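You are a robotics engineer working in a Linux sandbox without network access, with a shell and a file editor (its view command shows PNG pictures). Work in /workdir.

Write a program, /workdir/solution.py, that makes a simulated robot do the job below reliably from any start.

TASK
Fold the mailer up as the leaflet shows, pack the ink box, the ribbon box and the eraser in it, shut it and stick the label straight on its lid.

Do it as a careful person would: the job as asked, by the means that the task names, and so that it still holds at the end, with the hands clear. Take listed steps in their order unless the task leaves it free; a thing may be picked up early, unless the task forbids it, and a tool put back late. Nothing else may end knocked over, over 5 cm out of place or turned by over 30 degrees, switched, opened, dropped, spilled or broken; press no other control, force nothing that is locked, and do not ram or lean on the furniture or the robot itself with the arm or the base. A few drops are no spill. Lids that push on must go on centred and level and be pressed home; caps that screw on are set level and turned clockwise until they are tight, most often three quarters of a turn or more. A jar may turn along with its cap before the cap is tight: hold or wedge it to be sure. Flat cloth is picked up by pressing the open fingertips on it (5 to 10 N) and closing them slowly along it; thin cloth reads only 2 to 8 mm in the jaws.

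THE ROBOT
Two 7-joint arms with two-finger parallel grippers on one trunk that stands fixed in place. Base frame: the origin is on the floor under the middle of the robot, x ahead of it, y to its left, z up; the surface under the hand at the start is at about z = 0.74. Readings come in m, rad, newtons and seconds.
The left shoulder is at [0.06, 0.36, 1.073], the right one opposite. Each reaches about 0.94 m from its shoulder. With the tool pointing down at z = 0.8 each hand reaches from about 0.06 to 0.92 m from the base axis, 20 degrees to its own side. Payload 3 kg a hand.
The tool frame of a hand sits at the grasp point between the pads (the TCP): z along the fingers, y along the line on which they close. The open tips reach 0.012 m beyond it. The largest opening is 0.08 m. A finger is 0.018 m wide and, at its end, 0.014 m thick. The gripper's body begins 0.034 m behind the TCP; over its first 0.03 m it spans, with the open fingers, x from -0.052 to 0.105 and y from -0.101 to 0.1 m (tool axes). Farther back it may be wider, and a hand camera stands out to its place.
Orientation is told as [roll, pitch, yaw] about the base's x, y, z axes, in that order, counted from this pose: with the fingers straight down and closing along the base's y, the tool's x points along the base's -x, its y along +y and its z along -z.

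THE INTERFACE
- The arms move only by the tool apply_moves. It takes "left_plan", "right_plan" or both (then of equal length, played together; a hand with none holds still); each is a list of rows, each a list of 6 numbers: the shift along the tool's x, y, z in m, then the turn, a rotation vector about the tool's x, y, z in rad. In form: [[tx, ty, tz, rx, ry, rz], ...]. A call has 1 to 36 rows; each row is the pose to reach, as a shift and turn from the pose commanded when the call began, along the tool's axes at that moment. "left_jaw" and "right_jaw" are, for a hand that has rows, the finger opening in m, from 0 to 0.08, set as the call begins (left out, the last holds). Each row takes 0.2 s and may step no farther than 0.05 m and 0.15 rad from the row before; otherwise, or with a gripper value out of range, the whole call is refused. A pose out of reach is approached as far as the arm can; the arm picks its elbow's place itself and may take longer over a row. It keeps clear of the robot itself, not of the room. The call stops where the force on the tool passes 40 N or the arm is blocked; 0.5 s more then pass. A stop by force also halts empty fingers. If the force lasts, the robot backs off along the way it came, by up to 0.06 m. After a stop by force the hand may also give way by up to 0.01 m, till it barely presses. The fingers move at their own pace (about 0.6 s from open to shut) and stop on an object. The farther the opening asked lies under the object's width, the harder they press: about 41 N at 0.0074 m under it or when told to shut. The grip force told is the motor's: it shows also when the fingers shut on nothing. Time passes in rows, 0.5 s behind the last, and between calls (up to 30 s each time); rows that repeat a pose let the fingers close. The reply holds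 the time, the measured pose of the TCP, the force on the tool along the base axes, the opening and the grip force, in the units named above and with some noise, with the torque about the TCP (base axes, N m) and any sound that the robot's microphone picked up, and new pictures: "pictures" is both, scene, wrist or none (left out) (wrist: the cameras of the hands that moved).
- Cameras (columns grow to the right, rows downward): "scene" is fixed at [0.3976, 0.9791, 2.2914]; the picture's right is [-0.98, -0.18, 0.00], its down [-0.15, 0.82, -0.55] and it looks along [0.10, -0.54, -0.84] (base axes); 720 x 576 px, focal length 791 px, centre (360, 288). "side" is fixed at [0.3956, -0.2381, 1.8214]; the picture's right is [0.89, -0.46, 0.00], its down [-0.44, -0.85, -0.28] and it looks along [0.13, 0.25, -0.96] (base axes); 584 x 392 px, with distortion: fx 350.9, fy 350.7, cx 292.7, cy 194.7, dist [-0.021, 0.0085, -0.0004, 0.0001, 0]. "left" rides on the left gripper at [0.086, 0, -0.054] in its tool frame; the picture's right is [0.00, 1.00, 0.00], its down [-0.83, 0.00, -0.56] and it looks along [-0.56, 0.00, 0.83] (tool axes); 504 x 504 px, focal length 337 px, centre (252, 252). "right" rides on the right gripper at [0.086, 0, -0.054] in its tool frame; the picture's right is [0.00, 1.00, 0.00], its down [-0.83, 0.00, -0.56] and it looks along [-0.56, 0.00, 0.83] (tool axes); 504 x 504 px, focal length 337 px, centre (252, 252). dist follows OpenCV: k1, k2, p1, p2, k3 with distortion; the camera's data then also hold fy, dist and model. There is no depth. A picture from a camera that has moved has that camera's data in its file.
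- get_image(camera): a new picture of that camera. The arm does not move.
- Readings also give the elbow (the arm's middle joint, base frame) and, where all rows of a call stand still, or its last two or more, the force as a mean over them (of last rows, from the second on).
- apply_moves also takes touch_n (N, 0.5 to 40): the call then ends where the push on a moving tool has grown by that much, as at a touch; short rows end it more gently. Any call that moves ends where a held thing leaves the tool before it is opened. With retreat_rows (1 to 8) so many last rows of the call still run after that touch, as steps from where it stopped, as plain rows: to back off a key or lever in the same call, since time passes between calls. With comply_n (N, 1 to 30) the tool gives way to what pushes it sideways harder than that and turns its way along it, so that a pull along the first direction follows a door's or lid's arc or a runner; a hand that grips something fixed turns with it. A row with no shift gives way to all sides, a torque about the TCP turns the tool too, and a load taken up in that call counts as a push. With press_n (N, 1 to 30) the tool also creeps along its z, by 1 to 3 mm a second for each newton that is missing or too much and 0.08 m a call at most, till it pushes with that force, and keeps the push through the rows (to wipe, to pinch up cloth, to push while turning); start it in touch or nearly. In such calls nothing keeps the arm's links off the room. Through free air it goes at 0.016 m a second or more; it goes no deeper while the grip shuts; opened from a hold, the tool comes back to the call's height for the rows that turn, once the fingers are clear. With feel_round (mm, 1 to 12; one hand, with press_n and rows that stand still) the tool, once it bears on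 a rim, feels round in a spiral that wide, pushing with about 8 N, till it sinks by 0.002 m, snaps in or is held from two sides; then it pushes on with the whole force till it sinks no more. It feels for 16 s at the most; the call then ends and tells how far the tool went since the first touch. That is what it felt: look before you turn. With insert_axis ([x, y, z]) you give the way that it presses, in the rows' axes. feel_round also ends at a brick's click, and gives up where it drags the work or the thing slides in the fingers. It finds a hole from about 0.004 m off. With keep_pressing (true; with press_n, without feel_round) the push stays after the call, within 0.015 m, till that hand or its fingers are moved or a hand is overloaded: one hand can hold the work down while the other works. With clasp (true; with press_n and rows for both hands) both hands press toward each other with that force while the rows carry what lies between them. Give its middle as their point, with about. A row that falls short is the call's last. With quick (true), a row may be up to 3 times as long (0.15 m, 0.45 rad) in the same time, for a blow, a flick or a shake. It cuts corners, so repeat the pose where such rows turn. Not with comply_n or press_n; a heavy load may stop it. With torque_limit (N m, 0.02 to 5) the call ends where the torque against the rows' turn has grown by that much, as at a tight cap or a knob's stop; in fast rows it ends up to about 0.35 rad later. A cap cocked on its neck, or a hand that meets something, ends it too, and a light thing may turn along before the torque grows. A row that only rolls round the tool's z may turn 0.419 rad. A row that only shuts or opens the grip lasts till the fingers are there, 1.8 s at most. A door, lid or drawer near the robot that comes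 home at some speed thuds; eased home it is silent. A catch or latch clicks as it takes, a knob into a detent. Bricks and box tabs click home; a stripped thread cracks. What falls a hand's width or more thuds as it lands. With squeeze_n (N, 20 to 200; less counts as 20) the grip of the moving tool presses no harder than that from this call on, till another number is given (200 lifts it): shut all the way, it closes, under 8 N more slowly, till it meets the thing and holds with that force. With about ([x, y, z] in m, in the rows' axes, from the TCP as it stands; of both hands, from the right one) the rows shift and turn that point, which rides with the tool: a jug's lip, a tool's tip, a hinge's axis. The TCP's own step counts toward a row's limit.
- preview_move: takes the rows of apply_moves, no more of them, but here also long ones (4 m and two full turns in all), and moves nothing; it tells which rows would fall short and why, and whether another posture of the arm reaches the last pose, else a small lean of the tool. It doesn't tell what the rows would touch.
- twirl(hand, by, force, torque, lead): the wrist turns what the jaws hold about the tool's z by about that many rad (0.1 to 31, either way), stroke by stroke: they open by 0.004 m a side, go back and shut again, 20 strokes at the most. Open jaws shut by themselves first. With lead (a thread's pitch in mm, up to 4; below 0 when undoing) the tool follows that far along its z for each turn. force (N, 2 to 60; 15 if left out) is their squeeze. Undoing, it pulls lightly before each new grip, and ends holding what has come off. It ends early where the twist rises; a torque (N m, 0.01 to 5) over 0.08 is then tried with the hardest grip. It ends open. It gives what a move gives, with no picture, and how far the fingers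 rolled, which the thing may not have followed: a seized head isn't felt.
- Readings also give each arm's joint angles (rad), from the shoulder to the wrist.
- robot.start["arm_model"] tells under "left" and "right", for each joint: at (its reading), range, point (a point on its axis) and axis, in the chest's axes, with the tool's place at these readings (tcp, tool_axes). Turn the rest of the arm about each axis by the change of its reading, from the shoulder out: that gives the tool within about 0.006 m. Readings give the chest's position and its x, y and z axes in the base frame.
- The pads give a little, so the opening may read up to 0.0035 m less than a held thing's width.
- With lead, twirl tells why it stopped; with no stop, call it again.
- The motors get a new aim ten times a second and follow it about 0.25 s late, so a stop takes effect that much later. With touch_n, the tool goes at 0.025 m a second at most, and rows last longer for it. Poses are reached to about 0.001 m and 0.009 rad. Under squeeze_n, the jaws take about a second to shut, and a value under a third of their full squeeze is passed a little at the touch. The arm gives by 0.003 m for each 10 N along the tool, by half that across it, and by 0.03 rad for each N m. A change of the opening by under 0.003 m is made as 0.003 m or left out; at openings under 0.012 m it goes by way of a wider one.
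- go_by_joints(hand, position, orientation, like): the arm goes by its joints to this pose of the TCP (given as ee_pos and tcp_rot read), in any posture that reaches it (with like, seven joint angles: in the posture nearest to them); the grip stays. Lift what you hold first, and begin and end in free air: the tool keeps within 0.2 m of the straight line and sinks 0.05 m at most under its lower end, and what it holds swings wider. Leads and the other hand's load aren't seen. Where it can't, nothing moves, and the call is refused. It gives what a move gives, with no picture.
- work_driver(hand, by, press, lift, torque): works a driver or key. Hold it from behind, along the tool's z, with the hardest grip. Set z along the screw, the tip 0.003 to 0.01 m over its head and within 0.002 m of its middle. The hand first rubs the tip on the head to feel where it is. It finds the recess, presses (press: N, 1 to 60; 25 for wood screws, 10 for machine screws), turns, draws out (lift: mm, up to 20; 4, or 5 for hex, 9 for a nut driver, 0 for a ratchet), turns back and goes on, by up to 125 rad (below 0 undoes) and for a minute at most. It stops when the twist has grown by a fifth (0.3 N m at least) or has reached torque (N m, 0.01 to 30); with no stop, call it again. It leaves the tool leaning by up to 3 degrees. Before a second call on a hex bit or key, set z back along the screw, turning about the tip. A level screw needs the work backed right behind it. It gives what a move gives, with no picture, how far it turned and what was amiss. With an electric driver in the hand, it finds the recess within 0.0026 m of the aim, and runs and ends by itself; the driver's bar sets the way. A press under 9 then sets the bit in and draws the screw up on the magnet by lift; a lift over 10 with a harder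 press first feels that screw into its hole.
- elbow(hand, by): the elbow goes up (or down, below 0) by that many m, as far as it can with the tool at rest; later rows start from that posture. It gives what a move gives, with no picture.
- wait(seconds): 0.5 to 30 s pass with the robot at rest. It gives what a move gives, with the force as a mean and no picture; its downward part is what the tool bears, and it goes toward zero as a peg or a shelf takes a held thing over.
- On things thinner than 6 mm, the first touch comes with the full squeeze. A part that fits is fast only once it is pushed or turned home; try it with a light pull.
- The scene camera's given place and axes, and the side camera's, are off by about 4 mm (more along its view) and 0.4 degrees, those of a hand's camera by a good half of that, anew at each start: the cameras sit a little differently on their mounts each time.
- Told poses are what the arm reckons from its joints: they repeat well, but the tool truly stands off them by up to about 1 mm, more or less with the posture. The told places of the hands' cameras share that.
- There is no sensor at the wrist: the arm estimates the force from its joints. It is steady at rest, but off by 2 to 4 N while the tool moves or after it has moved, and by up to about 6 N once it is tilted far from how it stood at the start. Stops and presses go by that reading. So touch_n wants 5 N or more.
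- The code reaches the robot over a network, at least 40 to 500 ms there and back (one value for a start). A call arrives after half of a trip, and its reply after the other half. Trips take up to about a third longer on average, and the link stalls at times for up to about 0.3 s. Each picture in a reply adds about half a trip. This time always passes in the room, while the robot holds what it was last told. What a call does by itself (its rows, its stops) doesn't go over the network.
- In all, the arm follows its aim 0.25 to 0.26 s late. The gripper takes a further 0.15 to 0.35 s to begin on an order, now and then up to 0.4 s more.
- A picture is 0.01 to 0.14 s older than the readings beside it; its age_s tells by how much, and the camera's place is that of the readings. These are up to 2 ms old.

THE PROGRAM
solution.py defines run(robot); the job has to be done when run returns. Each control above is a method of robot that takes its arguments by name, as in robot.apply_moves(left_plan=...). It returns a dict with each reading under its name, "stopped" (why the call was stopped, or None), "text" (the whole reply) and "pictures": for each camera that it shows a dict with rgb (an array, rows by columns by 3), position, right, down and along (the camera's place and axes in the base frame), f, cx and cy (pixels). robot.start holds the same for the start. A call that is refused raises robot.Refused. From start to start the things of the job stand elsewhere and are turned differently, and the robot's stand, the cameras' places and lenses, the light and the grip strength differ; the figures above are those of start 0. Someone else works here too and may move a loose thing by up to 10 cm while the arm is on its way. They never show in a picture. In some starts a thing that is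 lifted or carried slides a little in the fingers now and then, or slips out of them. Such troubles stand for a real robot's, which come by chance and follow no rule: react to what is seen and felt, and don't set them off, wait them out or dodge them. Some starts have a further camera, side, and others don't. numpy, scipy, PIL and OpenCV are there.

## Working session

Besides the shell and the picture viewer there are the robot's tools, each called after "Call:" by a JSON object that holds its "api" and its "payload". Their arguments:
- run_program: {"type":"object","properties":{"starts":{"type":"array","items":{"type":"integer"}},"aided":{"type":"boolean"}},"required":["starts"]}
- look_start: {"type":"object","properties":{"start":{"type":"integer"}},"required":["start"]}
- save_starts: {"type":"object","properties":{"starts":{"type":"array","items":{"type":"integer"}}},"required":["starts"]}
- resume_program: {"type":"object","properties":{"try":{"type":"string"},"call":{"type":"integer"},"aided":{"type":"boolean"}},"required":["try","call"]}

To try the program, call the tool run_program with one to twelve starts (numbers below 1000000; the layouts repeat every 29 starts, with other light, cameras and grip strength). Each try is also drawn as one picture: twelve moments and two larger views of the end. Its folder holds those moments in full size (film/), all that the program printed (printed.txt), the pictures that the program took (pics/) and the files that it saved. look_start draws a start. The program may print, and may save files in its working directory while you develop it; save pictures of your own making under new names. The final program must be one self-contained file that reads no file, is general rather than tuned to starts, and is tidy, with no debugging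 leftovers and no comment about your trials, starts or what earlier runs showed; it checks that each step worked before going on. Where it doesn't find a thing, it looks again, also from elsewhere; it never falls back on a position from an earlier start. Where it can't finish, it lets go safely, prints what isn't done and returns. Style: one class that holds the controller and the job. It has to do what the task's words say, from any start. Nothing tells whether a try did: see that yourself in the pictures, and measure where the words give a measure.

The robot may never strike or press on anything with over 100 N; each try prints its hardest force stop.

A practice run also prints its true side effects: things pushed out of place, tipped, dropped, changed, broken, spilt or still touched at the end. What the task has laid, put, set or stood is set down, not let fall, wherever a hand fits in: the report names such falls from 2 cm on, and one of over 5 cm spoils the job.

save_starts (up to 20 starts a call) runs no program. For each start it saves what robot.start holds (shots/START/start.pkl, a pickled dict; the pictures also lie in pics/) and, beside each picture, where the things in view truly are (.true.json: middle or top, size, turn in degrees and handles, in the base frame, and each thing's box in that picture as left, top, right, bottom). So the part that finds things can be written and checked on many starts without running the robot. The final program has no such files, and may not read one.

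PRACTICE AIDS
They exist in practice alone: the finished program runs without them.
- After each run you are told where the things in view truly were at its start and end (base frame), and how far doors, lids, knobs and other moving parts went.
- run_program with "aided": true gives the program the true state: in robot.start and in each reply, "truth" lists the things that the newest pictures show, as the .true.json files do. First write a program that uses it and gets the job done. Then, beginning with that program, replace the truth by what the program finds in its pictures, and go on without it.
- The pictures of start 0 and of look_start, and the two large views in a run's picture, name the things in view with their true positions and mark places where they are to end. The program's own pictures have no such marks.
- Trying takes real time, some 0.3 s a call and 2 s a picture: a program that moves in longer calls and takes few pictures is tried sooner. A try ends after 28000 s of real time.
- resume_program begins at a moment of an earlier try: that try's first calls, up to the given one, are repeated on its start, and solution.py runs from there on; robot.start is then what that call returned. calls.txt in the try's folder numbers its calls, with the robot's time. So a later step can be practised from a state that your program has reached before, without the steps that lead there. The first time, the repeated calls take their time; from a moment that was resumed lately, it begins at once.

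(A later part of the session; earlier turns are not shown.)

```bash
cd /workdir; cat src/e_fold.py
```

```text
    # ---------------------------------------------------------------- working on the mailer
    # The steps are written for the right hand as the main one; they are mirrored when the left hand leads.

    def lead(self, name):
        self.main, self.other = name, PARTNER[name]

    def placed(self, local):
        """The world pose for one given in the mailer's frame."""
        sign = SIGN[self.main]
        return self.base @ np.diag([sign, 1, 1, 1]) @ local @ np.diag([1, sign, 1, 1])

    def local(self, target):
        sign = SIGN[self.main]
        return np.diag([sign, 1, 1, 1]) @ np.linalg.inv(self.base) @ target @ np.diag([1, sign, 1, 1])

    def tip(self, name):
        return self.local(self.measured(name))[:3, 3]

    def force(self, name):
        force = self.reading.get(name + '_mean force', self.reading[name + '_wrist_force'])
        return self.base[:3, :3].T @ force * (SIGN[self.main], 1, 1)

    def go(self, name, *path, **options):
        """Moves one hand through poses in the mailer's frame."""
        return self.move({name: [self.placed(target) for target in path]}, **options)

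    def approach(self, name, target, height=110, jaw=None):
        self.travel(name, self.placed(target), height, jaw)

    def nudge(self, name, shift, **options):
        return self.go(name, pose(shift) @ self.local(self.aim[name]), **options)

    def lift(self, name, height):
        """Eases off what the hand presses on and goes up."""
        above = raised(self.measured(name), height)
        try:
            self.move({name: [raised(self.measured(name), 3)]}, step=4, rest=0)
        except RuntimeError as trouble:
            print('lifting on after:', trouble)
        self.settle({name: above})

    def feel(self, name, direction, force, first, stiffness, limit):
        """Creeps in a direction until the hand pushes with `force`. Returns the force that the hand then feels."""
        before, gone, step = self.force(name), 0, first
        while gone <= limit:
            self.nudge(name, step * np.array(direction), step=1.5, rest=3)
            gone += step
            felt = self.force(name) - before
            push = -felt @ direction
            if push > 0.8 * force:
                return felt
            step = (force - push) / stiffness if push > 2 else np.clip(force / stiffness, 2, 4)
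        raise RuntimeError('nothing was felt where the card should be')

    def hold_down(self, name, force):
        """Presses the card below the fingertips onto the table and stays."""
        x, y, z = self.feel(name, (0, 0, -1), force, first=8, stiffness=2, limit=25)
        self.nudge(name, (x / 5, y / 5, (z - force) / 2 - np.hypot(x, y) / 4), step=3, rest=2)

    def hold_flap(self, name):
        """Holds the blank down by the flat side flap on the hand's own side."""
        sign = 1 if name == self.main else -1
        self.approach(name, pose([178 * sign, 0, 10], hand(90 - 90 * sign, 12)), jaw=70)
        self.hold_down(name, 21)

    def bite(self, name, at, direction, reach, force):
        """Sets the back of a finger, posed by at(distance from the hinge, height), against the edge of a flat panel.
        Returns the height just over the table and the distance that keeps up the push."""
        self.go(name, *[at(reach - 14, height) for height in (16, 10, 7, 5.5, 4.6, 3.9, 3.2, 2.6, 2, 1.4)], rest=2)
        floor = self.tip(name)[2] - CARD + 0.9
        self.go(name, at(reach - 10, 7), at(reach + 7, 7), at(reach + 7, floor + 2), at(reach + 6, floor + 0.8),
                at(reach + 4, floor + 0.3), step=6, rest=2)
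        floor += np.clip(floor + 0.3 - self.tip(name)[2], -0.8, 0.8)
        self.go(name, at(reach + 3, floor), rest=2)
        self.feel(name, direction, force, first=3, stiffness=3, limit=12)
        return floor, reach - (self.local(self.aim[name]) - at(reach, floor))[:3, 3] @ direction

    def watch(self):
        """Views of the mailer from both sides."""
        for name in sorted(HANDS, key=lambda name: -SIGN[name] * (self.aim[name] - self.base)[1, 3]):
            self.travel(name, self.base @ self.viewpoint((40 * SIGN[name], 40, 30), hand(90 - 90 * SIGN[name]), 340),
                        height=190, jaw=80)
        return self.look()

    def inspect(self, expected, loose=(), rivals=None):
        """Looks at the mailer and measures its place and its `expected` and `loose` hinges. The expected hinges may
        also be folded less, down to flat, or else stand as in one of the `rivals`. Returns the worst shortfall."""
        hinges = [*loose, *expected]
        rivals = rivals or [{hinge: guess} for hinge, angle in expected.items() for guess in np.linspace(0, angle, 8)]
        for attempt in range(3):
            self.angle.update(expected)
            views = self.watch()
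            if attempt:
                self.base = climb(lambda place: self.overlap(views, place, {}), self.base, (20, 8, 3))
            self.fit(views, hinges, windows=(16, 16, 10, 10))
            for rival in rivals:
                doubt = 0.3 * sum(abs(angle - expected[hinge]) for hinge, angle in rival.items())
                if self.overlap(views, self.base, rival) - doubt > self.overlap(views, self.base, {}):
                    self.angle.update(rival)
            agreement = self.fit(views, hinges, windows=(10, 10, 6, 6, 4, 4, 4))
            self.mark('inspect %.2f ' % agreement + ' '.join('%s=%.0f' % (ab(h), self.angle[h]) for h in hinges) + ' |')
            if agreement > 0.6 - 0.1 * attempt:
                return max([angle - self.angle[hinge] for hinge, angle in expected.items()], default=0)
        raise RuntimeError('the mailer does not look as it should')

    def calibrate(self):
        """Finds how the cameras sit on the hands, from views of the flat blank from several sides."""
        views = []
        for name in HANDS:
            self.lead(name)
            self.withdraw(self.other)
            for target, turn in (((0, 40, 0), hand(-165)), ((250, 40, 0), hand(-90, -20))):
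                self.approach(name, self.viewpoint(target, turn, 330), jaw=80)
                views += self.look([name])
        views += self.watch()
        if self.fit(views, calibrate=True, windows=(12, 12, 8, 8, 6, 6, 4, 4, 4, 4)) < 0.5:
            raise RuntimeError('the blank does not look as it should')
        self.mark('calibrated')

    def fold_front(self):
        """Lifts the front wall by its edge and creases it well beyond upright."""
        self.lead('right')

        def edge(distance, height):
            return pose([55, -51.5 - distance, height], hand(0), (0, -16, 0))

        def face(distance, height, lean=0):
            return pose([55, -51.5 - distance, height], hand(-90, lean), (-9, 0, 0))

        self.approach('right', pose([150, -140, 90], hand(0)), jaw=4)
        self.approach('left', pose([-20, 60, 100], hand(90, 25)), jaw=80)
        self.go('left', pose([-20, 21, 13], hand(90, 25)))
        self.hold_down('left', 21)
        floor = 0.8
        if self.angle['front'] < 9:
            self.go('right', edge(63, 30))
            floor, radius = self.bite('right', edge, (0, 1, 0), 56, 8)
            self.go('right', *[edge(*polar(radius, angle) + (0, floor)) for angle in range(4, 37, 4)], rest=0)
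            self.go('right', *[edge(distance, floor + radius * sin(36)) for distance in (56, 70)], step=4)
        self.go('right', face(75, 30), face(62, floor + 2))
        self.go('right', *[face(54 * cos(angle), floor + max(2, 54 * sin(angle) - 9), np.interp(angle, [25, 65], [0, 15]))
                           for angle in range(10, 66, 5)], step=6)
        arc = [face(*polar(np.interp(angle, [70, 100, 140], [46, 38, 28]), angle, 1.5) + (0, 1.5), 20)
               for angle in range(72, 140, 6)]
        self.go('right', *arc, step=10, rest=2)
        self.go('right', *arc[::-2], face(60, 90, 10))
        self.lift('left', 100)

    def raise_back(self):
        """Lifts the lid by the tuck flap's edge until lid and back wall stay off the table."""
        self.lead('right')

        def edge(distance, height):
            return pose([-25, 51.5 + distance, height], hand(-90), (9, 0, 0))

        def about_lid(angle, radius):
            return edge(*polar(radius, angle) + (56.8, floor))

        def beneath(angle, radius, drop):
            return edge(radius * cos(angle), max(3, radius * sin(angle) - drop))

        self.approach('left', pose([-100, 240, 130], hand(-90)), jaw=0)
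        self.go('left', edge(213, 60))
        self.approach('right', pose([22, -15, 100], hand(-90)), jaw=80)
        self.go('right', pose([22, -15, 14], hand(-90)))
        self.hold_down('right', 20)
        if self.angle['lid'] + self.angle['back'] < 5:
            floor, radius = self.bite('left', edge, (0, -1, 0), 206.5, 6)
            radius -= 56.8
            self.go('left', *[about_lid(angle, radius - angle / 40) for angle in (1, 2, 3, *range(4, 37, 2))], rest=0)
            self.go('left', *[about_lid(angle, radius + (36 - angle) / 3) for angle in range(34, 5, -3)], edge(215, 12), step=20)
        self.go('left', edge(213, 6), edge(211, 3), edge(206, 3), step=3)
        self.go('left', *[beneath(angle, np.interp(angle, [15, 30, 55], [205, 206.5, 208]), 17.5)
                          for angle in (5, 6, 8, 10, 12, 14, 16, 18, 21, 24, 27, 30, 35, 40, 45, 50, 55)])
        self.go('left', *[beneath(angle, 210, 22) for angle in range(55, 24, -5)], edge(215, 60))
        self.lift('right', 90)

    def fold_back(self):
        """Swings the lid over the base, which creases the back wall."""
        self.raise_back()

        def finger(distance, height, azimuth=-45):
            return pose([-40, 51.5 + distance, height], hand(azimuth), (9, 14, 0))

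        self.hold_flap('right')
        self.go('left', finger(215, 50, -90), finger(212, 25, -90))
        self.go('left', *[finger(*polar(207, angle) - (0, 32), np.interp(angle, [35, 70], [-90, -45]))
                          for angle in range(18, 81, 5)])
        arc = [finger(*polar(174, angle, 1.5) + (0, 1.5)) for angle in (85, 92, 100, 110, 120, 130, 138, 145, 152, 157)]
        self.go('left', *arc, step=15, rest=2)
        self.go('left', *arc[::-2], finger(*polar(174, 70)), finger(*polar(174, 60)), finger(120, 230))
        self.lift('right', 90)
        self.angle['lid'] = 18

    def crease_front(self):
        """Presses the front wall almost flat on the base, so that it will stand upright by itself."""
        self.lead('right')

        def face(angle):
            distance, height = polar(46, angle, 1.5)
            return pose([-30, -51.5 - distance, 1.5 + height], hand(-90, 20), (-9, 0, 0))

        above = pose([-30, -110, 100], hand(-90, 20))
        self.approach('left', above, height=190, jaw=0)
        self.hold_flap('right')
        self.go('left', *map(face, range(45, 141, 5)), step=10, rest=2)
        for angle in (148, 154, 158, 161, 164, 167):
            self.go('left', face(angle), step=2, rest=2)
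            if self.tip('left')[2] < 22 or np.linalg.norm(self.force('left')) > 30:
                break
        self.go('left', *map(face, range(150, 59, -10)), above)
        self.lift('right', 90)
        self.angle.update({'left front ear': -20, 'right front ear': -20})

    def fold_ears(self, side):
        """Creases both ears of one side inward while the other hand holds the opposite side flap down."""
        self.lead(side)
        sweep = (0, 15, 30, 45, 60, 75, 90, 105, 120, 135, 145)

        def back_ear(angle):
            turn = (rot('x', np.interp(angle, [0, 90], [0, 5])) @ rot('y', np.interp(angle, [15, 60, 90], [30, 10, 0]))
                    @ hand(-min(angle, 90)))
            x, y = polar(np.interp(angle, [0, 90, 145], [24, 27, 28]), angle, 1.5)
            start = max(78, 60 + 40 * cos(self.angle['back']))
            return pose([90 + x, np.interp(angle, [0, 30, 90, 135], [start, 62, 60, 61]) - y,
                         np.interp(angle, [0, 45, 90, 120], [28, 30, 25, 21])], turn, (-9, -25, 0))

        def front_ear(angle):
            azimuth = np.interp(angle, [30, 90], [-135, -90])
            x, y = polar(np.interp(angle, [0, 90, 145], [30, 32, 36]), angle, 1.5 + 9 * abs(sin(angle - azimuth)))
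            return pose([90 + x, y - 54, 20], hand(azimuth), (0, -35, 0))

        self.approach(self.main, pose([200, 90, 200], hand(-20, 10)), height=190, jaw=50)
        self.hold_flap(self.other)
        self.go(self.main, *[pose(shift) @ back_ear(0) for shift in ((70, 0, 60), (40, 0, 8), (15, 0, 2), (0, 0, 0))])
        self.go(self.main, *map(back_ear, sweep), step=8, rest=2)
        self.go(self.main, back_ear(120), pose([10, -10, 10]) @ back_ear(105), pose([90, -5, 90], hand(-90, 8)), step=15)
        self.go(self.main, *[pose(shift) @ front_ear(-15) for shift in ((0, -14, 70), (0, -14, 15), (0, -14, 0))], jaw=70)
        self.go(self.main, *map(front_ear, (-15, *sweep)), step=8, rest=2)
        self.go(self.main, front_ear(120), pose([10, 0, 10]) @ front_ear(90), pose([15, 0, 70]) @ front_ear(90), step=15)
        self.lift(self.other, 90)

    def pinch_front(self, name, target, press):
        """Comes down astride the front wall, pinches it upright and presses it onto the table."""
        if self.go(name, raised(target, 38), step=15, rest=0) or self.go(name, target, step=5, touch_n=8):
            raise RuntimeError('the mailer is not where it was seen')
        self.go(name, pose([0, -51.5 - target[1, 3], 0]) @ target, jaw=0, step=3, rest=5)
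        if not 0.8 < 1000 * self.reading[name + '_opening'] < 4.5:
            raise RuntimeError('the front wall was not caught')
        self.nudge(name, (0, 0, -press), step=2, rest=2)

    def hold_front(self):
        """The other hand pinches the front wall upright and presses it down."""
        turn = hand(180, 8)
        middle = -51.5 - 25 * cos(self.angle['front'])
        self.approach(self.main, pose([215, -22, 110], hand(-90)), height=190, jaw=4)
        self.approach(self.other, pose([-66, middle, 110], turn), height=190, jaw=70)
        self.pinch_front(self.other, pose([-66, middle, 24], turn), 6)

    def fold_inner(self):
        """Lifts the inner wall by its edge and folds it back onto the outer wall."""
        def edge(distance, height, y=-22):
            return pose([153.7 + distance, y, height], hand(-90), (0, 16, 0))

        self.go(self.main, edge(64, 80), edge(64, 30), jaw=4)
        floor, radius = self.bite(self.main, edge, (-1, 0, 0), 56.3, 8)
        self.go(self.main, *[edge(*polar(radius, angle) + (0, floor)) for angle in range(3, 52, 3)],
                *[edge(*polar(radius + (51 - angle) / 4, angle) + (0, floor)) for angle in range(48, 11, -4)],
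                edge(66, 10), edge(62, 3))
        self.go(self.main, *[edge(54 * cos(angle), max(3, floor + 54 * sin(angle) - 9)) for angle in range(10, 71, 5)], step=6)
        self.go(self.main, *[edge(*polar(np.interp(angle, [70, 120], [42, 48]), angle, 3) + (-1.5, 5),
                                  np.interp(angle, [80, 130], [-22, 0])) for angle in range(76, 173, 6)], rest=2)
        self.go(self.main, *[pose([x, 0, z], hand(-90)) for x, z in ((135, 32), (158, 52), (180, 62), (182, 80))])

    @staticmethod
    def astride(x, z, roll, at=(0, 0, 0), lean=-12):
        """A pose with the jaws across the side wall, rolled outward."""
        return pose([x, -15, z], rot('y', roll) @ hand(-90, lean), at)

    def raise_outer(self):
        """Raises the outer wall by the inner one, pushes it upright, and ends with the palm over its ridge."""
        def pinched(angle):
            roll = np.interp(angle, [10, 70], [0, 14])
            return self.astride(*polar(63.8, angle) + polar(20.5, 90 + roll) + (93.3, 1.5), -roll)

        def pad(x, z, roll, gap=80, lean=-12):
            return self.astride(x, z, roll, (0, -gap / 2, 0), lean)

        upright = polar(49, 88) + (93.3, 1.5)
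        self.go(self.main, *[self.astride(160, z, 0) for z in (80, 79, 78, 60, 35, 25, 22)], jaw=40)
        self.go(self.main, self.astride(157, 22, 0), jaw=0, rest=4)
        self.go(self.main, *map(pinched, range(4, 77, 4)))
        self.go(self.main, pad(113, 83, -14, 20), jaw=20, rest=3)
        self.go(self.main, pad(140, 84, 0, 50), pad(160, 70, 20), pad(160, 40, 35), pad(150, 23, 35), jaw=80, step=12)
        self.go(self.main, *[pad(*polar(49, angle) + (93.3, 1.5), 35) for angle in range(28, 90, 4)])
        self.go(self.main, *[pad(*upright, 35, gap) for gap in (68, 56, 50)], jaw=50, rest=3)
        self.go(self.main, pad(95, 44, 30, 46, -6), pad(95, 30, 26, 46, -6), pad(94, 21, 24, 46, -6), jaw=46, step=5, rest=3)

    def palm(self, *path, **options):
        """Moves the main hand's palm over the ridge; each step is (x, z, roll)."""
        self.go(self.main, *[self.astride(*step, (0, 0, -47), -6) for step in path], step=1.5, turn=2, **options)
        return 'click' in self.reading['text']

    def steady_back(self):
        """The main hand keeps the mailer down while the other one leaves the front wall and pushes the back wall upright."""
        self.palm((92, 66, 24), (91, 62, 23), rest=2)
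        self.go(self.other, pose([-66, -51.5, 24], hand(180, 8)), jaw=30, rest=4)
        self.go(self.other, pose([-66, -55, 75], hand(180, 8)), pose([-120, -55, 90], hand(180, 8)))
        self.go(self.other, pose([-230, 0, 130], hand(170, 8)), pose([-230, 140, 130], hand(120, 15)),
                pose([-85, 160, 85], hand(90, 35)), pose([-85, 115, 46], hand(90, 35)), jaw=80, rest=0)
        self.go(self.other, pose([-85, 62, 46], hand(90, 35)), step=6, rest=2)

    def latch(self, x):
        """With the ridge flipped over at x, draws the inner wall in and presses its tab into the base's slot."""
        for dx, z, gap in ((-4, 61, 24), (-1, 64, 16), (0, 66, 12), (0, 66, 8)):
            self.palm((x + dx, z, 0), jaw=gap, rest=3)
        if not self.holds(self.main, 9):
            raise RuntimeError('the side wall did not fold over the ears')
        clicked = any(self.palm((x, z, 0), rest=3) for z in (60, 57, 55, 53, 51, 49.5))
        self.palm((x, 58, 0), jaw=30, rest=4)
        self.palm((x, 54, 0), rest=2)
        return clicked

    def tip_lid_back(self):
        """The other hand bends the lid backward, out of the wrists' way."""
        def finger(angle):
            y, z = polar(125, 90 - angle, -16)
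            return pose([-60, 53 + y, 58 + z], hand(180))

        self.go(self.other, pose([-85, 115, 46], hand(90, 35)), pose([-85, 160, 85], hand(90, 35)),
                pose([-220, 140, 190], hand(130, 15)), pose([-200, -15, 190], hand(180)), pose([-60, -15, 190], hand(180)), jaw=0)
        self.go(self.other, *map(finger, range(-10, 71, 10)))
        self.go(self.other, *map(finger, range(60, -1, -20)), pose([-160, 0, 190], hand(180)))

    def fold_side(self, side):
        self.lead(side)
        first = side == 'right'
        self.hold_front()
        self.fold_inner()
        self.raise_outer()
        if first:
            self.steady_back()
            self.palm((85, 61.5, 21), (79, 60, 10), (72, 57, 0), (67, 54, 0), (68, 54, 0), rest=2)
            clicked = self.latch(72)
            self.base = self.base @ pose([(self.tip(side)[0] - 90) * SIGN[side], 0, 0])
            self.tip_lid_back()
        else:
            self.palm((92, 66, 24), (91, 61, 22), (87, 60, 10), (84, 57, 0), (82, 54, 0), rest=2)
            clicked = self.latch(90)
            self.let_go(self.other, 40)
        self.lift(side, 80)
        self.mark('click %s' % clicked)
        self.angle.update({'front': 91.5, 'back': 90, 'lid': -28, f'{side} front ear': 90, f'{side} back ear': 90,
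                           f'{side} ridge': 88, f'{side} inner': 92})
```

```bash
cd /workdir; cat src/f_finish.py src/f_label.py src/g_job.py
```

```text
    # ---------------------------------------------------------------- packing and shutting

    def carry(self, name, target):
        """Takes a held item, low over the table where that is free, to the hand's side of the mailer and over its rim."""
        here, sign = self.aim[name], SIGN[name]
        x, y, z = apply(np.linalg.inv(self.base), here[:3, 3])
        beside = self.base @ pose([250 * sign, 0, z], hand(-90))
        path = [here, pose(apply(self.base, (sign * max(sign * x, 250), y, z)), here[:3, :3]), pose(beside[:3, 3], here[:3, :3])]
        way = np.linspace([step[:3, 3] for step in path[:-1]], [step[:3, 3] for step in path[1:]], 12)
        path.append(pose(beside[:3, 3], hand(-sign * (self.twist(name, here) + self.twist(name, beside)) / 2)))
        height = 26 if self.lookup(self.room, way[2:]).min() > 60 else 85
        self.move({name: [raised(step, height) for step in (*path, beside)]}, step=25, rest=0)
        self.move({name: [self.base @ pose([150 * sign, 0, z + 75], hand(-90)), target]}, step=25, rest=2)

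    def packed(self, item):
        """Looks into the tray for the item; where it isn't there, looks for it all over the table."""
        name = self.packer(item)
        self.withdraw(PARTNER[name])
        self.travel(name, self.base @ self.viewpoint((0, 10, 0), hand(-90, -20), 310), height=210, jaw=80)
        views = self.look([name])
        self.fit(views, ['lid'])
        for shift in (0, 90, -90, None):
            found = self.find_item(views, item)
            if found is not None:
                self.items[item] = found
                self.mark('%s at %s %.0f' % (item, (np.linalg.inv(self.base) @ found)[:2, 3].round(), heading(np.linalg.inv(self.base) @ found)))
                return (abs((np.linalg.inv(self.base) @ found)[:2, 3]) < (75, 40)).all()
            if shift is not None:
                views = self.overview(shift)
        raise RuntimeError(f'the {item} was not found')

    def packer(self, item):
        return 'left' if self.items[item][1, 3] > self.base[1, 3] else 'right'

    def pack(self, item):
        """Lays the item on the tray's floor: the boxes at its ends, the eraser between them."""
        self.lead('right')
        name = self.packer(item)
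        x, roll, height = {'ink box': (-40, 12, 15), 'ribbon box': (42, -12, 15), 'eraser': (2, 0, 22)}[item]
        self.withdraw(PARTNER[name])
        grip = self.pick(name, item, 7)
        if grip is None:
            raise RuntimeError(f'the {item} was not caught')

        def over(share, rise):
            return pose([share * x, 3, height + rise], hand(-90, 0, roll), (np.linalg.inv(grip)[0, 3], 0, 0))

        self.carry(name, self.placed(over(0.7, 72)))
        if not self.holds(name, ITEMS[item][1]):
            raise RuntimeError(f'the {item} has slipped out')
        self.go(name, over(0.7, 30), step=15, rest=0)
        self.go(name, over(0.8, 12), over(1, 4), over(1, 0), step=4, touch_n=7)
        self.let_go(name, 8)

    @staticmethod
    def on_lid(x, inside, along, turn, at=(0, 0, 0)):
        """A pose by the upright lid: `inside` in front of it and `along` above its hinge."""
        return pose([x, 52 - inside, 58.3 + along], turn, at)

    def pinch_wing(self, side, behind):
        """Sweeps a wing forward from `behind` the upright lid and pinches it flat against the lid."""
        self.lead(side)

        def back(x, inside):
            return self.on_lid(x, inside, 52, hand(25, 60), (-9, 36, 0))

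        def astride(x, inside, azimuth, along):
            return self.on_lid(x, inside, along, hand(azimuth, 60), (-9, 0, 0))

        self.approach(side, pose([200, 80, 230], hand(0, 30)), height=230, jaw=44)
        self.go(side, raised(back(118, -behind), 100), back(110, -behind))
        self.go(side, back(108, -3), step=15, rest=0)
        self.go(side, *[back(*polar(np.interp(angle, [0, 60], [28, 37]), angle, 1.5) + (82, 0)) for angle in range(10, 81, 10)],
                step=10, rest=0)
        self.go(side, self.on_lid(74, 23, 54, hand(25, 60), (-9, 22, 0)), step=5)
        self.go(side, astride(66, 11, 12, 60), jaw=26, step=5, rest=2)
        self.go(side, astride(58, 11, 0, 68), step=5)
        self.go(side, astride(58, 1, 0, 68), jaw=0, rest=4)
        if not 3.2 < 1000 * self.reading[side + '_opening'] < 9:
            raise RuntimeError(f'the {side} wing was not caught')

    def release_wing(self, side):
        self.lead(side)
        self.nudge(side, (0, 0, 3), jaw=30, rest=4)
        self.go(side, *[self.on_lid(x, 1, along, hand(0, 60), (-9, 0, 0)) for x, along in ((70, 68), (125, 100), (150, 140))], step=15)

    def fold_tuck(self):
        """Sweeps the tuck flap forward, only a little past square: its spring is what will keep the lid shut."""
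        def finger(angle):
            return self.on_lid(5, *polar(40, angle, 1.5)[::-1] + (0, 99.7), hand(0), (0, 34, 0))

        def beside(x):
            return self.on_lid(x, -15, 139, hand(0), (0, 34, 0))

        self.go('right', pose([170, -40, 200], hand(0)), pose([170, 110, 200], hand(0)), beside(75), beside(5), jaw=40)
        self.go('right', *map(finger, range(0, 91, 5)), rest=0)
        self.go('right', self.on_lid(5, 12, 92, hand(0)), self.on_lid(5, 12, 88, hand(0)), step=3, rest=2)
        self.go('right', self.on_lid(5, 18, 125, hand(0)), self.on_lid(5, 18, 165, hand(0)))

    def hold_rim(self):
        """The right hand presses the tray down by its side wall, clear of the lid's way."""
        self.lead('right')
        self.approach('right', pose([90, -5, 68], hand(0, 40), (-4, 0, 0)), height=220, jaw=56)
        self.hold_down('right', 19)

    def fold_lid_flaps(self):
        """Creases both wings and the tuck flap. The right hand holds the tray until the left one holds the lid; while
        there is room for its palm in front of the lid, that is the lid's stop."""
        def over_front(y, z):
            return pose([66, y, z], hand(0, 8))

        self.lead('right')
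        self.withdraw('left')
        if max(self.angle['tuck'], self.angle['right wing']) < 15:
            self.approach('right', over_front(-51.5, 110), height=200, jaw=50)
            self.pinch_front('right', over_front(-51.5, 28), 4)
            leave = [over_front(-51.5, 28), over_front(-62, 80)]
        else:
            self.hold_rim()
            leave = [pose([0, 0, rise]) @ self.local(self.measured('right')) for rise in (1, 20)]
        self.pinch_wing('left', 65)
        self.lead('right')
        self.go('right', leave[0], jaw=30, rest=4)
        self.go('right', leave[1], pose([130, -70, 110], hand(0, 8)))
        self.nudge('left', (0, 0, -3), step=1)
        self.fold_tuck()
        self.pinch_wing('right', 15)
        self.release_wing('right')
        self.release_wing('left')
        self.angle['lid'] = -8

    def shut(self):
        """The left jaws straddle lid and tuck flap: the rear finger brings the lid forward, the front one bends the flap
        in behind the front wall and, once it is seen to stay there, the rear one presses the lid home."""
        gap, hinge = 70, np.array([50, 58.3])

        def on_top(lid, along, roll):
            return pose([0, *hinge + polar(along, 90 + lid, 1.5)], rot('x', roll) @ hand(180, 8), (0, gap / 2, 0))

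        def on_flap(lid, tuck, clear):
            roll = lid + np.degrees(np.arcsin((29 * sin(tuck) - 1.5 * cos(tuck) + 1.5 + clear) / gap)) - 90
            point = hinge + polar(99.7, 90 + lid) + polar(29, 90 + lid + tuck, 1.5)
            return pose([0, *point], rot('x', roll) @ hand(180, 8), (0, -gap / 2, 0))

        first = [on_top(lid, np.interp(lid, [0, 52], [87, 82]), np.interp(lid, [25, 52], [-25, -17]))
                 for lid in np.linspace(min(self.angle['lid'], 45) - 7, 52, 10)]
        self.hold_rim()
        self.approach('left', raised(first[0], 60), height=220, jaw=gap)
        self.go('left', *first, step=12)
        self.go('left', *[on_flap(*step) for step in ((52, 57, 0), (53, 70, 1), (55, 85, 1), (56, 100, 1), (56, 112, 0), (58, 117, 0))],
                step=3)
        for step in ((62, 117, -1), (67, 112, -1), (72, 106, -1), (72, 88, 1)):
            self.go('left', on_flap(*step), step=2, rest=2)
        self.go('left', on_top(50, 40, 0), on_top(45, 60, -3), step=6)
        self.angle.update({'left wing': 95, 'right wing': 95})
        views = self.look()
        inside = {'lid': 72, 'tuck': 103}
        states = [inside] + [{'lid': lid, 'tuck': tuck} for lid in (35, 45, 55, 65) for tuck in (45, 60)]
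        self.mark('tuck %s' % [int(self.overlap(views, self.base, state)) for state in states])
        if max(states, key=lambda state: self.overlap(views, self.base, state)) is not inside:
            raise RuntimeError('the tuck flap did not stay behind the front wall')
        self.go('left', on_top(62, 72, -3), *[on_top(lid, 72, -3) for lid in (70, 80, 88, 95)], step=2.5, rest=2)
        self.lift('right', 60)
        self.lift('left', 60)
        self.angle.update({'left wing': 90, 'right wing': 90, 'tuck': 90})
    # ---------------------------------------------------------------- the label
    # Its frame has the origin in its middle and y along its length, toward the feeder's roll.

    def label_contrast(self, views, place, depth):
        """How much brighter the label's rim is than its surroundings, were it in this place."""
        sides = [(normal, along * np.array([normal[1], normal[0], 0])) for normal in np.r_[np.eye(3)[:2], -np.eye(3)[:2]]
                 for along in np.linspace(-0.9, 0.9, 16)]
        lines = apply(place, [[(normal + along) * (30, 40, 0) + offset * depth * normal for offset in (-1, -0.5, 0.5, 1)]
                              for normal, along in sides])
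        steps = []
        for view in views:
            pixels = self.project(view, lines)
            light = self.sample(view['light'], pixels) / view['level']
            steps.append(light @ (0.5, 0.5, -0.5, -0.5) * self.sample(view['clear'], pixels).all(1))
        return np.mean(steps)

    def fit_label(self, views, place):
        """The label's frame near `place` and in its plane, or None if there is no label."""
        for depth in (12, 6, 3, 1.5):
            place = climb(lambda guess: self.label_contrast(views, guess, depth), place, (depth / 3, depth / 8))
        self.mark('label contrast %.2f' % self.label_contrast(views, place, 3))
        return place if self.label_contrast(views, place, 3) > 0.3 else None

    def spot_label(self, views):
        """Where something looks most like the white label between the dark cheeks of a feeder that faces the robot."""
        pixels = [self.project(view, GRID + (0, 0, FEEDER)) for view in views]
        seen = sum(self.sample(view['clear'], at) for view, at in zip(views, pixels))
        shade = sum(self.sample(np.clip(2 * np.log(view['light'] / view['level']), -1, 1) * view['clear'], at)
                    for view, at in zip(views, pixels))
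        shade = (shade / np.maximum(seen, 1)).astype(np.float32)
        best, found, middle = -np.inf, None, 22
        for yaw in range(-160, -19, 7):
            template = np.zeros((2 * middle + 1,) * 2)
            for weight, across, along in ((1, (-26, 26), (-36, 36)), (0.4, (-28, 28), (54, 76)), (-0.4, (-30, 30), (-56, -47)),
                                          (-0.5, (36, 43), (-5, 45)), (-0.5, (-43, -36), (-5, 45))):
                part = np.zeros_like(template)
                self.paint(part, self.cells(apply(flat(*GRID[middle, middle, :2], yaw), corners(across, along, [0]))))
                template += weight * part / part.sum()
            score = cv2.filter2D(shade, -1, template, borderType=cv2.BORDER_CONSTANT)
            if score.max() > best:
                best, found = score.max(), raised(flat(*GRID.reshape(-1, 3)[score.argmax(), :2], yaw), FEEDER)
        self.mark('label spot %.2f' % best)
        return found

    def find_label(self):
        """Finds the label on its feeder from close by; looks over the table again if it isn't there."""
        for shift in (None, 0, -90, 90):
            if shift is not None:
                self.label = self.spot_label(self.overview(shift))
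            self.withdraw('left')
            self.travel('right', self.viewpoint(self.label[:3, 3], hand(180, -20), 250), height=200, jaw=80)
            found = self.fit_label(self.look(['right']), self.label)
            if found is not None:
                self.label = found
                return
        raise RuntimeError('the label was not found')

    def peel_path(self, azimuth, lean, slant):
        """Poses down to the label's free end, under it, up to where the jaws shut on it, and away with it."""
        turn, rise = rot('x', slant) @ hand(azimuth, lean), 4 * abs(sin(lean)) - FEEDER
        path = [self.label @ pose([0, y, z + rise], turn) for y, z in
                ((-20, 125), (-38, 85), (-38, 60), (-27, 60), (-24, 64), (-23, 69), (-27, 76), (-34, 95), (-34, 150))]
        clear = pose(AIR, path[0][:3, :3])
        return [clear, *path, clear, pose(AIR, hand(azimuth - 90))]

    def holding(self, y, z, extra=0):
        """The right hand's pose that has the pinched end of the label at this place over the lid."""
        slant = 40 - 10 * abs(self.grip[0, 2]) + extra
        return pose([20, y, z], rot('x', slant - 90), (0, self.grip[1, 3], 0)) @ self.grip

    def choose_grip(self):
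        """The first way to hold the label in which the arm can both peel it and lay it, if possible with some reserve."""
        for extra in (4, 0):
            for azimuth, lean in self.label_grips:
                self.travel('right', pose(AIR, hand(azimuth - 90)), height=230, jaw=24)
                self.grip = pose([0, -29 - 3 * abs(sin(lean)), 0], rot('x', 90) @ hand(azimuth, lean))
                path = self.peel_path(azimuth, lean, 28 + extra)
                path += [self.base @ self.holding(y, z, extra) for y, z in ((-20, 175), (-28, 70), (-70, 110))]
                if 'short by' not in self.robot.preview_move(right_plan=self.rows('right', path))['text']:
                    self.label_grips.sort(key=lambda other: other == (azimuth, lean))
                    self.mark('grip %d %d %d' % (azimuth, lean, extra))
                    return azimuth, lean
        raise RuntimeError('the label is out of reach')

    def peel_label(self):
        """Slips the slanted jaws over the label's free end, pinches it and peels it off upward."""
        self.find_label()
        path = self.peel_path(*self.choose_grip(), 28)
        self.move({'right': path[:2]}, turn=5)
        self.settle({'right': path[2]})
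        self.move({'right': path[3:7]}, step=5, rest=2)
        self.move({'right': [path[6]]}, jaw=0, rest=5)
        self.mark('pinched')
        self.move({'right': path[7:10]}, step=6, rest=0)
        self.move({'right': path[10:]}, turn=5)
        self.mark('peeled')

    def label_held(self):
        """Brings the right hand over the lid, where the left camera sees whether and how it holds the label."""
        if self.jaw.get('right') != 0:
            return False
        self.lead('right')
        self.go('right', self.holding(-20, 175), turn=5)
        self.settle({'right': self.placed(self.holding(-10, 140))})
        self.approach('left', self.viewpoint((20, 10, 115), hand(90, 10), 250), height=230, jaw=80)
        held = self.fit_label(self.look(['left']), self.aim['right'] @ np.linalg.inv(self.grip))
        if held is not None:
            self.grip = np.linalg.inv(held) @ self.aim['right']
            self.mark('held %s %.1f' % (self.grip[:2, 3].round(1), heading(self.grip)))
        return held is not None

    def lay_label(self):
        """Sets the label's far edge on the lid, lays the rest down and lets go while the left hand holds it on."""
        def tips(angle, slack):
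            return self.holding(*polar(40 - self.grip[1, 3] - slack, 180 - angle) + (40, 59.5))

        low = 11 + 3 * abs(self.grip[0, 2])
        self.go('left', pose([20, 75, 130], hand(90, 35)), jaw=20)
        self.go('right', raised(tips(52, 0), 8), tips(52, 0), tips(44, 0.3), tips(36, 0.7), tips(26, 1.2), tips(17, 1.8), tips(low, 2.3),
                step=4, rest=2)
        self.mark('laid')
        self.go('left', pose([20, 50, 85], hand(90, 35)), pose([20, 27, 70], hand(90, 35)), step=15, rest=2)
        self.hold_down('left', 9)
        self.nudge('right', (0, 0, 2), jaw=6, rest=4)
        self.go('right', *[pose([0, *shift]) @ self.local(self.aim['right']) for shift in ((-6, 5), (-14, 9), (-24, 13), (-42, 35))], step=6)
        self.mark('released')
        self.lift('left', 60)
        self.withdraw('right')

    def rub_label(self):
        """Dabs the label on from the lid's hinge toward its front, which also presses the lid home."""
        self.lead('left')

        def finger(y, z):
            return pose([-20, y, z], hand(-90))

        self.approach('left', finger(12, 68), jaw=0)
        self.hold_down('left', 10)
        depth = self.local(self.aim['left'])[2, 3]
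        self.go('left', finger(12, 70), step=4)
        for y in range(28, -34, -12):
            pressed = finger(y, depth + (y - 12) / 18)
            self.go('left', finger(y, 70), *[raised(pressed, rise) for rise in (11, 8, 7, 6, 5, 4, 3, 1.5, 0)], rest=2)
            self.go('left', finger(y, 60), finger(y, 64), finger(y, 70))

    def labelled(self):
        """Whether the lid is shut and the label lies straight on it."""
        if self.inspect({'lid': 90}) > 8:
            return False
        self.withdraw('right')
        self.travel('left', self.base @ self.viewpoint((20, 0, 60), hand(180, -20), 250), jaw=80)
        found = self.fit_label(self.look(['left']), self.base @ pose([20, 0, 59.5]))
        if found is None:
            return False
        found = np.linalg.inv(self.base) @ found
        self.mark('label at %s %.1f' % (found[:2, 3].round(1), heading(found)))
        return abs(heading(found)) < 5 and (abs(found[:2, 3]) < (50, 10)).all()

    # ---------------------------------------------------------------- the job

    def ensure(self, step, check, tries=4):
        """Does a step, and does it again until the check finds that it has worked."""
        for _ in range(tries):
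            try:
                step()
            except RuntimeError as trouble:
                self.recover(trouble)
            if check():
                return
        raise RuntimeError('the step did not work')

    def prepare(self):
        self.make_room()
        self.calibrate()

    def raise_walls(self):
        flaps = ['lid', 'tuck']
        self.ensure(self.fold_front, lambda: self.inspect({'front': 68}) < 20)
        self.ensure(self.fold_back, lambda: self.inspect({'back': 60}, ['front', *flaps]) < 15)
        self.ensure(self.crease_front, lambda: self.inspect({'front': 86}, ['back', *flaps, 'left front ear', 'right front ear']) < 7)

    def turn_ears_in(self):
        for side in HANDS:
            ears = {f'{side} front ear': 75, f'{side} back ear': 75}
            self.ensure(lambda: self.fold_ears(side), lambda: self.inspect(ears, ['front', 'back', 'lid', 'tuck']) < 14)

    def roll_sides(self):
        for side in ('right', 'left'):
            self.ensure(lambda: self.fold_side(side), lambda: self.inspect({f'{side} outer': 90}, ['lid', 'tuck']) < 8, tries=1)

    def pack_items(self):
        for item in ITEMS:
            self.ensure(lambda: self.pack(item), lambda: self.packed(item))
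        self.inspect({}, ['lid', 'tuck'])

    def shut_lid(self):
        self.ensure(self.fold_lid_flaps, lambda: self.inspect({'left wing': 95, 'right wing': 95, 'tuck': 54}, ['lid']) < 12)
        self.ensure(self.shut, lambda: self.inspect({'lid': 90}) < 10)

    def stick_label(self):
        self.ensure(self.peel_label, self.label_held)
        self.lay_label()
        self.ensure(self.rub_label, self.labelled, tries=2)

    def work(self):
        """Does the whole job, or as much of it as can be done."""
        steps = [self.prepare, self.raise_walls, self.turn_ears_in, self.roll_sides, self.pack_items, self.shut_lid,
                 self.stick_label]
        try:
            while steps:
                steps[0]()
                steps.pop(0)
            for name in HANDS:
                self.withdraw(name)
        except (RuntimeError, self.robot.Refused) as trouble:
            self.recover(trouble)
        print('not done: ' + ', '.join(step.__name__.replace('_', ' ') for step in steps) if steps else 'done')


def run(robot):
    MailerJob(robot).work()
```

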